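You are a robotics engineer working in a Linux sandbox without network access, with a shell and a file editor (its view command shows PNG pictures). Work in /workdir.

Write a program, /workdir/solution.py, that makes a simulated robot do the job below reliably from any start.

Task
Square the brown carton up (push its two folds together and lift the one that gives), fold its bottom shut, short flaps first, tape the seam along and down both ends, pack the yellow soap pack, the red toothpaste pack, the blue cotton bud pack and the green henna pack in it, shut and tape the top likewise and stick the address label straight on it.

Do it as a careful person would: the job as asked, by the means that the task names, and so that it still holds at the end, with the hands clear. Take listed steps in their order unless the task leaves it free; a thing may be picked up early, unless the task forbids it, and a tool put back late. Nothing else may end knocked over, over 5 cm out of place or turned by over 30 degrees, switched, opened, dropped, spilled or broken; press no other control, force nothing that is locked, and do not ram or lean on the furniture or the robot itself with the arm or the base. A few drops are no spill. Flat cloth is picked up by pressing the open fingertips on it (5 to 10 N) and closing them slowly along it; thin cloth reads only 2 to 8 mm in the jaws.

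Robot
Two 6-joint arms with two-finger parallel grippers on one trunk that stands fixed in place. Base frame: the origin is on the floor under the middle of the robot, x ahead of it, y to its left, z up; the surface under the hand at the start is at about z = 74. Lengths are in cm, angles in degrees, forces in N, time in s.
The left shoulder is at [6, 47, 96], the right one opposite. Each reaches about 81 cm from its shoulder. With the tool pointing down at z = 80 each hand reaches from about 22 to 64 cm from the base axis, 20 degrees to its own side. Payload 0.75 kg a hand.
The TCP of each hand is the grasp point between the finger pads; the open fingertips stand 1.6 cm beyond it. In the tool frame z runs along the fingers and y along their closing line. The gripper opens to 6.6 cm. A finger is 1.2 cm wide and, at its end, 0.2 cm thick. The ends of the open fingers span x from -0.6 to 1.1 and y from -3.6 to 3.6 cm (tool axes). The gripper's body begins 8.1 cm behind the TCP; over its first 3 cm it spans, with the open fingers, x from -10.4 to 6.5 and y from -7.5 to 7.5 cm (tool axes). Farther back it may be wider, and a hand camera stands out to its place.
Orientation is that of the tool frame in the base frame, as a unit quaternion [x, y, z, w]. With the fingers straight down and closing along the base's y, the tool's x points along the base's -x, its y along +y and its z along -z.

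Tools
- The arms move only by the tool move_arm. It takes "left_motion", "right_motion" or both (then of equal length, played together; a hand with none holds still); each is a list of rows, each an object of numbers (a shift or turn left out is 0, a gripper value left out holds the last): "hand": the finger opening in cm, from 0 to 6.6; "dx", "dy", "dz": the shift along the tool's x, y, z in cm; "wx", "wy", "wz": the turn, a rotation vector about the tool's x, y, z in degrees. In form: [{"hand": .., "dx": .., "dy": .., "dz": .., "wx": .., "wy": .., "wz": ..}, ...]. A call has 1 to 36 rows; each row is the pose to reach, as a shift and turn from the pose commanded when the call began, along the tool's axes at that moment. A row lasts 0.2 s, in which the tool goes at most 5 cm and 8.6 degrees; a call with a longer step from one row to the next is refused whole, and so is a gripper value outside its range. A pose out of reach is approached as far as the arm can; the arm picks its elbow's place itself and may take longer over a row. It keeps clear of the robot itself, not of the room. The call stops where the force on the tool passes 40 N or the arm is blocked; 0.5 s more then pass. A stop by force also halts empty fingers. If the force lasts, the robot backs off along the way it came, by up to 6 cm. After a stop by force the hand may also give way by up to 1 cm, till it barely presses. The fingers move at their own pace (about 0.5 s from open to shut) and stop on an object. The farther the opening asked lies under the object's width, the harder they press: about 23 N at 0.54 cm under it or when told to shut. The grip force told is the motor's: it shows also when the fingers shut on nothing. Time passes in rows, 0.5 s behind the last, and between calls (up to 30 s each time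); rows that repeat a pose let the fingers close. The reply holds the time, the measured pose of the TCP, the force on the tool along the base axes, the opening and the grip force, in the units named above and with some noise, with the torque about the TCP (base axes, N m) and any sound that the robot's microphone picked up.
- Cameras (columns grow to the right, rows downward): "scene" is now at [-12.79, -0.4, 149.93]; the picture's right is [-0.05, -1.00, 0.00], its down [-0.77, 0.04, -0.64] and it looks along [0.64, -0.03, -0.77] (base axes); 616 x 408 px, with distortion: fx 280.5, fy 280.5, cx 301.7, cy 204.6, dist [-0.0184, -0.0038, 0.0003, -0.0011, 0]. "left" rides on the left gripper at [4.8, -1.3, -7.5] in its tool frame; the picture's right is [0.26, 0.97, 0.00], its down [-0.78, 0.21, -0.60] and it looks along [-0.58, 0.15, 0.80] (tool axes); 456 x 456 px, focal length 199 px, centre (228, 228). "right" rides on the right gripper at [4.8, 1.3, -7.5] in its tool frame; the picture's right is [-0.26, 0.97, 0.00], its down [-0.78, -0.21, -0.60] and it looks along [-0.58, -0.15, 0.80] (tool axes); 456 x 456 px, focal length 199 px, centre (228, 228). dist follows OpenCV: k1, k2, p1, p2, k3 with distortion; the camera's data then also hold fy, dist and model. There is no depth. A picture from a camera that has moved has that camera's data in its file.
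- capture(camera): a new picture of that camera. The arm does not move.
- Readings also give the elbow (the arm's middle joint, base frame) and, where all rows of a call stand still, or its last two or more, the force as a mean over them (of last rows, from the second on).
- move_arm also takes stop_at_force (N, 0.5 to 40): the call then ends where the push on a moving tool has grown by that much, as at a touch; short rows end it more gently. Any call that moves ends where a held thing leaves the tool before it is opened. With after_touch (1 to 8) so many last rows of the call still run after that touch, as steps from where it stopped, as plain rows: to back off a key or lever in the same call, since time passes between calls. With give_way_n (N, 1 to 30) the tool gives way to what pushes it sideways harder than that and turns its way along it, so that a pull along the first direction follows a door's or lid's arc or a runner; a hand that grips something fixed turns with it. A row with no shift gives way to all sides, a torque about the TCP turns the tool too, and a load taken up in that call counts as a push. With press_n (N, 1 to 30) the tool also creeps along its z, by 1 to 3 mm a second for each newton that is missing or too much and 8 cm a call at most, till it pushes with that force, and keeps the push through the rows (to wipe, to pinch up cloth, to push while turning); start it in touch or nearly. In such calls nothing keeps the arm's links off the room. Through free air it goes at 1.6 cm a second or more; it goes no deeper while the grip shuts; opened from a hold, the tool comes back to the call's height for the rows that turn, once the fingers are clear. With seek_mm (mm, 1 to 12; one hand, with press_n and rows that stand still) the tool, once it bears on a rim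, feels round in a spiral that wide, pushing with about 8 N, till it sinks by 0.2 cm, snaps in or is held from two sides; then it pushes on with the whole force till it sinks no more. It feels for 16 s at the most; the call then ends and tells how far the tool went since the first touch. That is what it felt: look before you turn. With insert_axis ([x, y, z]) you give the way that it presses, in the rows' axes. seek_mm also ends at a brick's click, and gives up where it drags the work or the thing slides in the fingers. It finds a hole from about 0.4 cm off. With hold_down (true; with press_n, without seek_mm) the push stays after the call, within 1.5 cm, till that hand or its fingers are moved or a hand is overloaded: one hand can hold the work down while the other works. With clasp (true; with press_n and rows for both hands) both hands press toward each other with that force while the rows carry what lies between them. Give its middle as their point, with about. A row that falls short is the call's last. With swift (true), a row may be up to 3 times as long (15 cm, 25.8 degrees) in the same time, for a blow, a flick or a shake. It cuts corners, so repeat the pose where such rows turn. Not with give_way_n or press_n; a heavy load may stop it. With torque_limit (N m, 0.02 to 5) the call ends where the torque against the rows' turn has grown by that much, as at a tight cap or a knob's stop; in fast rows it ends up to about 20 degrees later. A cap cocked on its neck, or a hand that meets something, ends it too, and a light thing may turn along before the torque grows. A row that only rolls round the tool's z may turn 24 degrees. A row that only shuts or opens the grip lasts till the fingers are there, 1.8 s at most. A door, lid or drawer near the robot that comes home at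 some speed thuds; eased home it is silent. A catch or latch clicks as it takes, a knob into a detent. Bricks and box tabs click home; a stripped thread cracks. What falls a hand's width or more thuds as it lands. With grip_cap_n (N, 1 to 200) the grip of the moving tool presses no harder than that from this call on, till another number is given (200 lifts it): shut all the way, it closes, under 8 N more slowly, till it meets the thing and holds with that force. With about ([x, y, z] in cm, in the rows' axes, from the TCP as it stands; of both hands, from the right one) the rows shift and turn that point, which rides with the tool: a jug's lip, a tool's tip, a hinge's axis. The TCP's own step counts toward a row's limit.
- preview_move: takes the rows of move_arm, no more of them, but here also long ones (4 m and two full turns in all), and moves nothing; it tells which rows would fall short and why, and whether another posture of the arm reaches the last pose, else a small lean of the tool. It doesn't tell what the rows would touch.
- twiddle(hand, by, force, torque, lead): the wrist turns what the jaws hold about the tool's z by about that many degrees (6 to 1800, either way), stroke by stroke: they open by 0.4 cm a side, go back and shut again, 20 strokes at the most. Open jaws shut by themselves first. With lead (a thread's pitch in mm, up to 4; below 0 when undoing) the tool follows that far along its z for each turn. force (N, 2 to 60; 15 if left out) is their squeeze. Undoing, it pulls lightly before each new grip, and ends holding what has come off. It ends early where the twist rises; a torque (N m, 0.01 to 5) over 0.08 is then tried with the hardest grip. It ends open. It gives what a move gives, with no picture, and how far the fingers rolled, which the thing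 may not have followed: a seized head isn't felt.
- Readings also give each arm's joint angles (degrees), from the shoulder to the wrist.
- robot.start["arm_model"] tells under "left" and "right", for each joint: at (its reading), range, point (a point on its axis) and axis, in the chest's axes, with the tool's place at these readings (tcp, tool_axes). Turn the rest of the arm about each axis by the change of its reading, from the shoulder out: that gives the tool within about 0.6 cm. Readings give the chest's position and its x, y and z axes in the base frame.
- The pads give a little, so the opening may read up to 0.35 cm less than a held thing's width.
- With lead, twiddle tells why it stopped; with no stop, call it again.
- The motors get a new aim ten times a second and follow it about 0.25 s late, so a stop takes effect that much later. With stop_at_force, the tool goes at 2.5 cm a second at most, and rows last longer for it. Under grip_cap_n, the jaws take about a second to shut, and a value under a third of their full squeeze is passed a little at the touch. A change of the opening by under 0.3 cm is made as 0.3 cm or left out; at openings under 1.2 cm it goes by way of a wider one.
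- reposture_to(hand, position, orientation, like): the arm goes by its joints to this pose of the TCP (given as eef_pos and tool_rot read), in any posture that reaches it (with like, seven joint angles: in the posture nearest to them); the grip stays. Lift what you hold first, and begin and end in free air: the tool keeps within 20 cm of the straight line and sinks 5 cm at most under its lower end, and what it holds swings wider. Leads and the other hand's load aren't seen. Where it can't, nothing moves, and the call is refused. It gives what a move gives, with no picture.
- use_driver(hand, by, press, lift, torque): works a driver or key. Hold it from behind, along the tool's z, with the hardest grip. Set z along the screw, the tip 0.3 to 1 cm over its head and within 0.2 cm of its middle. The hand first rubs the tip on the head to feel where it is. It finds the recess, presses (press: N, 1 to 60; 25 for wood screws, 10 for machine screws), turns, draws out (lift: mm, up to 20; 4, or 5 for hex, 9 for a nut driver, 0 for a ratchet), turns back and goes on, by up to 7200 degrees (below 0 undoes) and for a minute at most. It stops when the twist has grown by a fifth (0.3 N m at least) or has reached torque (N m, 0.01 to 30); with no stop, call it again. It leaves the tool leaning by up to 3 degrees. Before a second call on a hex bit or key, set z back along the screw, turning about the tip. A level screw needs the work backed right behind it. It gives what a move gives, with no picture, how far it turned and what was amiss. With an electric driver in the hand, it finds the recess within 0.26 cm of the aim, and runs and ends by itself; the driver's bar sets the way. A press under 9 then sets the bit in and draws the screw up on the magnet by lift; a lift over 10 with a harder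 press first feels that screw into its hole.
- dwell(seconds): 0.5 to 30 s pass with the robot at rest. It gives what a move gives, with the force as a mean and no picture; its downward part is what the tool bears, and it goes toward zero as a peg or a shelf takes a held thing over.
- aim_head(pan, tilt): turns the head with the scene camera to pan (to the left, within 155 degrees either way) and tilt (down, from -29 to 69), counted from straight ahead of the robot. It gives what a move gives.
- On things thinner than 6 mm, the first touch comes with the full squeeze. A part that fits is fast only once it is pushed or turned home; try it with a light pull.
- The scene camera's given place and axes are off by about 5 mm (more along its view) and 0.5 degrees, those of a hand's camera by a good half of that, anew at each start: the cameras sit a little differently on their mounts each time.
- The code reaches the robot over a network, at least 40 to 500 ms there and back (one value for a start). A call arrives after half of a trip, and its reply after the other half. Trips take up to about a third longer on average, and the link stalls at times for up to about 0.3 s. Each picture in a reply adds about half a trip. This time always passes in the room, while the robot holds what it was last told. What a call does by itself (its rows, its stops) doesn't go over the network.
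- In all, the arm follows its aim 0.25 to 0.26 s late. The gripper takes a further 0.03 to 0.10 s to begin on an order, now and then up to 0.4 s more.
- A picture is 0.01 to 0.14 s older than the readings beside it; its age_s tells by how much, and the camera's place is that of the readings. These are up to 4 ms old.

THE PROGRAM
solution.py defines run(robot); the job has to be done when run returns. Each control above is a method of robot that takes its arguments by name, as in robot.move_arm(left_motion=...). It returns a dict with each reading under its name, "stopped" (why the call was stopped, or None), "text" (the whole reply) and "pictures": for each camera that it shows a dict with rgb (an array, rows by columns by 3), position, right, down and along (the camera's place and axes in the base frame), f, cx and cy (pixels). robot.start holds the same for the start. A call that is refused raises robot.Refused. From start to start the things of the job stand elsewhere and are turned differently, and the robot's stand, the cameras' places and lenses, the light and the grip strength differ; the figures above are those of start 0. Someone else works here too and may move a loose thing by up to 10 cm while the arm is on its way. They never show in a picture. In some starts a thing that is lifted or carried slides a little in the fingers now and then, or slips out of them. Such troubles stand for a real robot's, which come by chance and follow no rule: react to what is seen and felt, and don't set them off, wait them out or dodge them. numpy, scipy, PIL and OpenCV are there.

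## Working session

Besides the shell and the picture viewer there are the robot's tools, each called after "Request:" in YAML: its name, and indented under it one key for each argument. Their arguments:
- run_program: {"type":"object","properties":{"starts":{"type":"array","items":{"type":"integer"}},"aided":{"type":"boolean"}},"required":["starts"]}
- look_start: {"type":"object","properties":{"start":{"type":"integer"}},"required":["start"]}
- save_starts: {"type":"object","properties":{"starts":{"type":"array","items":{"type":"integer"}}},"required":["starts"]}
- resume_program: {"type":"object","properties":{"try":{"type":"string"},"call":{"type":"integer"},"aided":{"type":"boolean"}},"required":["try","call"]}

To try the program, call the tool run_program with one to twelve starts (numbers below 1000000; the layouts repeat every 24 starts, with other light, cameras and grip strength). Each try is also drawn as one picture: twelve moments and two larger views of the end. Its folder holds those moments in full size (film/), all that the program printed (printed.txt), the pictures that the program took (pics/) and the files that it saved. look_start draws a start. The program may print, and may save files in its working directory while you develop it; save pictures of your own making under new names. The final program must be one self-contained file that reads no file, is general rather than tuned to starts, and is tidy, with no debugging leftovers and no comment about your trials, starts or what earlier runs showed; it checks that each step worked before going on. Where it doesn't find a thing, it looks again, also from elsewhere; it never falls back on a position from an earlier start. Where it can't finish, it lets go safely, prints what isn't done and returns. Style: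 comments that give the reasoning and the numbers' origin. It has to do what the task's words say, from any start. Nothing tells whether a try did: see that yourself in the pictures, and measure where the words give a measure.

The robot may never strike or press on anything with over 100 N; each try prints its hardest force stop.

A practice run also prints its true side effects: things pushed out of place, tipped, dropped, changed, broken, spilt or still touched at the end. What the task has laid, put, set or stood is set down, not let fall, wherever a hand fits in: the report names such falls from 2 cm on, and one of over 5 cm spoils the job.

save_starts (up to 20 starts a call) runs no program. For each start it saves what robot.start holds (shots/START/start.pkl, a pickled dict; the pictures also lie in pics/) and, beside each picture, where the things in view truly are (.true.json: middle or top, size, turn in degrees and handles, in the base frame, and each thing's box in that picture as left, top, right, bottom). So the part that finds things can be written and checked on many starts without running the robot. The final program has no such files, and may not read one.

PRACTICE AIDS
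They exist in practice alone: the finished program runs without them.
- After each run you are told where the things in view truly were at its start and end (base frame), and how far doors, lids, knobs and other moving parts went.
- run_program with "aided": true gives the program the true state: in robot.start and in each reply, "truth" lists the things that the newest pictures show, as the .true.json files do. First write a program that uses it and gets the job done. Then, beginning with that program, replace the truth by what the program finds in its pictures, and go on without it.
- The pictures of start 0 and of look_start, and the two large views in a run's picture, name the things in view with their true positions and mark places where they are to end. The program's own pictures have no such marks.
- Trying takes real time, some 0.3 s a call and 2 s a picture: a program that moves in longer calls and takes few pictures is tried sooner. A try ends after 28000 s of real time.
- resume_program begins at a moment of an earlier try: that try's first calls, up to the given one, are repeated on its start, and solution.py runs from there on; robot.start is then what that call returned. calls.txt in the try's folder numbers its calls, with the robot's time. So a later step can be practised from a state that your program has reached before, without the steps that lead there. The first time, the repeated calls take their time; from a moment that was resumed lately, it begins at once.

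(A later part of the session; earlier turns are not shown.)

```bash
cd /workdir; wc -l src/*.py; cat mk.sh
```

```text
  289 src/core.py
   71 src/dbg.py
  134 src/dev.py
  404 src/eyes.py
  700 src/job.py
   98 src/model.py
 1696 total
#!/bin/bash
# mk.sh [truth|see] [RUN STAGE] [LAST] : builds solution.py for development
cd /workdir; M=$1
python3 - "$@" <<'P' > exp/_cfg.py
import sys,glob,pickle,os
a=sys.argv[1:]
if a[0]=='truth': print('Eyes=TruthEyes')
if len(a)>2 and a[1]!='-':
    r,_,st=a[1].partition('_'); d=glob.glob(f'runs/{int(r):03d}_start'+(st or '*'))[0]; L=pickle.load(open(d+'/log.pkl','rb')); base=int(open(d+'/base.txt').read()) if os.path.exists(d+'/base.txt') else 0
    k,e=next((k,e) for k,e in enumerate(L) if e.get('memo') and e['memo'][0]==int(a[2]))
    print(f"STATE={e['memo'][1]!r}\nBASE={base+k+1}\nFIRST={a[2]}"); print('resume',d,base+k+1,file=sys.stderr)
if len(a)>3: print(f'LAST={a[3]}')
P
E=src/eyes.py; [ -f $E ] || E=
cat src/core.py src/model.py $E src/job.py src/dev.py exp/_cfg.py $EXTRA > solution.py; python3 -m py_compile solution.py
```

```bash
cd /workdir; cat src/core.py
```

```text
import copy
import math
import numpy as np
import cv2
from scipy.spatial.transform import Rotation as Rot
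from scipy.optimize import least_squares, minimize

UP = np.array([0.0, 0.0, 1.0])
SHOULDER = {"left": np.array([6.0, 47.0, 96.0]), "right": np.array([6.0, -47.0, 96.0])}
SIDE = {"left": 1.0, "right": -1.0}


def vec(*a):
    return np.array(a, float)


def unit(v):
    v = np.asarray(v, float)
    return v / np.linalg.norm(v)


def sin(deg):
    return math.sin(math.radians(deg))


def cos(deg):
    return math.cos(math.radians(deg))


def wrap(deg, period=360):
    return (deg + period / 2) % period - period / 2


def azimuth(v):
    return math.degrees(math.atan2(v[1], v[0]))


def level(v):
    return v * vec(1, 1, 0)


def turn(axis, deg):
    return rotation(unit(axis) * deg)


def rotation(degrees):
    """The matrix of a rotation vector."""
    return cv2.Rodrigues(np.radians(degrees))[0]


def heading(deg):
    return vec(math.cos(math.radians(deg)), math.sin(math.radians(deg)), 0)


def frame_zy(z, y):
    """Tool axes with the fingers along z and their closing line as near y as can be."""
    z = unit(z)
    y = unit(np.asarray(y, float) - z * np.dot(y, z))
    return np.column_stack([np.cross(y, z), y, z])


def aim(toward, dip, roll=0.0):
    """Tool axes: fingers toward the azimuth, dip degrees under the level, closing level at roll 0
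    (the hand's camera is then under the fingers)."""
    h = heading(toward)
    z = h * math.cos(math.radians(dip)) - UP * math.sin(math.radians(dip))
    return frame_zy(z, np.cross(UP, h)) @ turn([0, 0, 1], roll)


def angle_between(Ra, Rb):
    return math.degrees(Rot.from_matrix(Ra.T @ Rb).magnitude())


# Link lengths and joint ranges as in robot.start["arm_model"]; the wrist's three axes meet.
UPPER, FORE, HAND, CRANK = 30.58, 30.0, 20.0, 11.23
JOINT_LO = vec(-175, -104, 2, -175, -105, -175)
JOINT_HI = vec(175, 70, 178, 175, 126, 175)


def arm_postures(side, p, R):
    """Joint angles (wrist plain, wrist flipped) that give the pose, and the reach to spare in cm."""
    w = p - HAND * R[:, 2] - SHOULDER[side]
    az = math.degrees(math.atan2(w[1], w[0]))
    d = np.linalg.norm(w)
    spare = UPPER + FORE - d
    d = min(d, UPPER + FORE - 1e-6)
    bend = math.degrees(math.acos(np.clip((d * d - UPPER ** 2 - FORE ** 2) / (2 * UPPER * FORE), -1, 1)))
    lead = math.degrees(math.atan2(FORE * math.sin(math.radians(bend)), UPPER + FORE * math.cos(math.radians(bend))))
    q2 = math.degrees(math.atan2(math.hypot(w[0], w[1]), w[2])) - lead - CRANK
    q3 = bend + CRANK
    M = aim(az, q2 + q3 - 90).T @ R
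    a, b, c = Rot.from_matrix(M).as_euler("ZYZ", degrees=True)
    s = -SIDE[side]
    return [vec(s * az, q2, q3, s * wrap(a + k), sign * b, s * wrap(c + k)) for k, sign in ((0, 1), (180, -1))], spare


def posture(side, p, R, near=None, margin=0.0):
    """The joint angles for a pose that lie nearest to the given ones, within the joints' ranges."""
    both, spare = arm_postures(side, p, R)
    fit = [q for q in both if (q > JOINT_LO + margin).all() and (q < JOINT_HI - margin).all()]
    if spare < min(margin, 0) or not fit:
        raise OutOfReach(f"the {side} hand can't reach {np.round(p)}")
    return fit[0] if near is None else min(fit, key=lambda q: np.abs(q - near).sum())


def leeway(side, poses):
    """For the wrist plain and flipped: the joint angles at the first pose, and how many degrees the
    joints keep from their stops on the way through all."""
    q = np.array([arm_postures(side, w[0], w[1])[0] for w in poses])
    q = np.unwrap(q, period=360, axis=0)
    return [(q[0, k], np.minimum(q[:, k] - JOINT_LO, JOINT_HI - q[:, k]).min()) for k in (0, 1)]


def posture_for(side, poses, near):
    """The nearest posture at the first pose, unless the other leaves clearly more room for the rest."""
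    posture(side, *poses[0][:2])
    return min(leeway(side, poses), key=lambda w: np.abs(w[0] - near).sum() + 100 * max(0, 12 - w[1]))[0]


class Trouble(Exception):
    """A step did not go as planned."""


class OutOfReach(Trouble):
    pass


class Arms:
    """Turns paths in the base frame into move_arm rows. Each joint's reading is off by a fixed offset. The
    joints are soft too: each trails its aim by its friction and sags by a slowly changing bias. Either
    makes a centimetre or more at the hand, so the rows allow for all three."""

    FRICTION = vec(0.15, 0.5, 0.45, 0.4, 0.3, 0.3)      # degrees, half the gap between coming from either side

    def __init__(self, robot):
        self.robot = robot
        self.last = robot.start
        self.offset = {side: np.zeros(6) for side in SIDE}      # true joint angles less their readings
        self.cmd = {side: self.pose(side) for side in SIDE}     # where each hand is meant to be
        self.sent = dict(self.cmd)                              # what the robot was told for that
        self.bias = {side: np.zeros(6) for side in SIDE}
        self.drag = {side: np.zeros(6) for side in SIDE}        # the way each joint last turned, -1 to 1
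        self.loaded = False
        self.heard = ""

    def reading(self, side):
        return vec(*self.last[side + "_eef_pos"]), Rot.from_quat(self.last[side + "_tool_rot"]).as_matrix()

    def pose(self, side):
        return arm_chain(side, self.angles(side, self.reading(side)) + self.offset[side])[:2]

    def correct(self, side, offset):
        self.cmd[side] = arm_chain(side, self.angles(side, self.cmd[side]) + offset - self.offset[side])[:2]
        self.offset[side] = offset

    def joints(self, side):
        return np.delete(vec(*self.last[side + "_joint angles"]), 2)

    def opening(self, side):
        return self.last[side + "_opening"]

    def angles(self, side, pose, near=None):
        return posture(side, *pose[:2], near=self.joints(side) if near is None else near, margin=-20)

    def lead(self, side, q0, q1):
        """The pose to ask for, so that the joints go from q0 to q1."""
        self.drag[side] = np.clip(self.drag[side] + (q1 - q0) / 0.15, -1, 1)
        return arm_chain(side, q1 - self.offset[side] - self.bias[side] + self.FRICTION * self.drag[side])[:2]

    def trim(self, side):
        """Learns the bias from a hand that hangs free."""
        lag = self.angles(side, self.reading(side)) - self.angles(side, self.sent[side])
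        self.bias[side] = np.clip(lag + self.FRICTION * self.drag[side], -4, 4)

    def play(self, paths, **options):
        """paths: {side: [(p, R, opening), ...]}, one entry a row. Returns why it stopped, or None."""
        n = max(len(path) for path in paths.values())
        paths = {side: path + path[-1:] * (n - len(path)) for side, path in paths.items()}
        done = min(n, 36)
        motions, ends = {}, {}
        for side, path in paths.items():
            p0, R0 = self.sent[side]
            q = self.angles(side, self.cmd[side])
            motions[side + "_motion"] = rows = []
            for row in path[:done]:
                q, before = self.angles(side, row, q), q
                p, R = ends[side] = self.lead(side, before, q)
                shift, swing = R0.T @ (p - p0), Rot.from_matrix(R0.T @ R).as_rotvec(degrees=True)
                rows.append(dict(zip(("dx", "dy", "dz", "wx", "wy", "wz"), map(float, (*shift, *swing)))))
                if row[2] is not None:
                    rows[-1]["hand"] = float(row[2])
        self.last = self.robot.move_arm(**motions, **options)
        self.heard += str(self.last.get("heard", ""))
        why = self.last["stopped"] or next((key for key in self.last if "out of reach" in key), None)
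        for side, path in paths.items():
            self.cmd[side], self.sent[side] = (self.pose(side), self.reading(side)) if why else (path[done - 1][:2], ends[side])
        if why and "left the tool" in why and not self.loaded:
            # Card that slides off the fingers is told as a lost load. Go on from the nearest row.
            done = 1 + min(range(done), key=lambda k: sum(
                np.linalg.norm(path[k][0] - self.cmd[side][0]) + angle_between(path[k][1], self.cmd[side][1]) / 5
                for side, path in paths.items()))
            why = self.go(step=1.5, swing=3, options=options, **{side: path[done - 1] for side, path in paths.items()})
        if why or done == n:
            return why
        return self.play({side: path[done:] for side, path in paths.items()}, **options)

    def travel(self, then={}, **goals):
        """Through free air by the joints, so that the wrist never has to spin round a straight line.
        then: the poses that are to follow; the wrist arrives in the posture that can go through them."""
        ways = {}
        for side, (p, R, *grip) in goals.items():
            q0 = self.angles(side, self.cmd[side])
            q1 = posture_for(side, [(p, R)] + then.get(side, []), q0)
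            fine = [arm_chain(side, q0 + (q1 - q0) * k)[:2] for k in np.linspace(0, 1, 21)]
            n = 20 * max(max(np.linalg.norm(a[0] - b[0]) / 3.5, angle_between(a[1], b[1]) / 7) for a, b in zip(fine, fine[1:]))
            n = max(1, math.ceil(max(n, np.abs(q1 - q0).max() / 12)))
            # The first row is short, as it also takes up the change of lead.
            ways[side] = [(q0 + (q1 - q0) * i / n, grip[0] if grip else None) for i in (0.2, *range(1, n + 1))]
        rows = lambda side, way: [(*arm_chain(side, q)[:2], grip) for q, grip in way]
        straight = lambda step: abs(step[0][4]) < 14
        while any(ways.values()):
            # Rows can't lead through a straight wrist, where two of its axes fall together.
            bent = {side: next((i for i, step in enumerate(way) if straight(step)), len(way)) for side, way in ways.items()}
            if any(bent.values()):
                why = self.play({side: rows(side, ways[side][:n]) for side, n in bent.items() if n})
                if why:
                    return why
            for side, n in bent.items():
                way = ways[side]
                if n < len(way):
                    n = next((i for i in range(n, len(way)) if not straight(way[i]) or i > n + 5), len(way) - 1)
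                    self.repost(side, way[n][0])
                ways[side] = way[n + 1:]
        for side in goals:
            self.trim(side)
        return None

    def repost(self, side, q):
        p, R = self.lead(side, self.joints(side), q)
        self.last = self.robot.reposture_to(hand=side, position=p.tolist(), like=np.insert(q, 2, 0).tolist(),
                                            orientation=Rot.from_matrix(R).as_quat().tolist())
        self.cmd[side], self.sent[side] = arm_chain(side, q)[:2], (p, R)

    def go(self, step=3.0, swing=6.5, hold=0, options={}, **goals):
        """Straight moves through the waypoints (p, R[, opening]) of each hand, in step with each other."""
        goals = {side: goal if isinstance(goal, list) else [goal] for side, goal in goals.items()}
        paths = {side: [] for side in goals}
        at = {side: self.cmd[side] for side in goals}
        for k in range(max(len(goal) for goal in goals.values())):
            leg = {side: (*goal[min(k, len(goal) - 1)], None)[:3] for side, goal in goals.items()}
            n = max(1, math.ceil(max(max(np.linalg.norm(p - at[side][0]) / step, angle_between(at[side][1], R) / swing)
                                     for side, (p, R, _) in leg.items())))
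            for side, (p, R, grip) in leg.items():
                p0, R0 = at[side]
                w = Rot.from_matrix(R0.T @ R).as_rotvec(degrees=True)
                # A long first row is split, as it also takes up the change of lead.
                split = [0.2] if k == 0 and step > 1.5 else []
                paths[side] += [(p0 + (p - p0) * i / n, R0 @ rotation(w * i / n), grip)
                                for i in (*split, *range(1, n + 1))]
                at[side] = (p, R)
        return self.play({side: path + path[-1:] * hold for side, path in paths.items()}, **options)

    def wait(self, seconds):
        self.last = self.robot.dwell(seconds=seconds)

    def picture(self, camera):
        return self.robot.capture(camera=camera)["pictures"][camera]


def arm_chain(side, q):
    """The TCP's pose at these joint angles, and each joint's (point, axis)."""
    s = -SIDE[side]
    az = s * q[0]
    h, across = heading(az), heading(az + 90)
    lean = math.radians(q[1] + CRANK)
    elbow = SHOULDER[side] + UPPER * (h * math.sin(lean) + UP * math.cos(lean))
    R3 = aim(az, q[1] + q[2] - 90)
    wrist = elbow + FORE * R3[:, 2]
    R4 = R3 @ turn([0, 0, 1], s * q[3])
    R = R4 @ turn([0, 1, 0], q[4]) @ turn([0, 0, 1], s * q[5])
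    joints = [(SHOULDER[side], s * UP), (SHOULDER[side], across), (elbow, across),
              (wrist, s * R3[:, 2]), (wrist, R4[:, 1]), (wrist, s * R[:, 2])]
    return wrist + HAND * R[:, 2], R, joints


def jacobian(side, q):
    """TCP shift (cm) and turn (rad) for a radian of each joint."""
    p, _, joints = arm_chain(side, q)
    return np.array([np.r_[np.cross(a, p - o), a] for o, a in joints]).T
```

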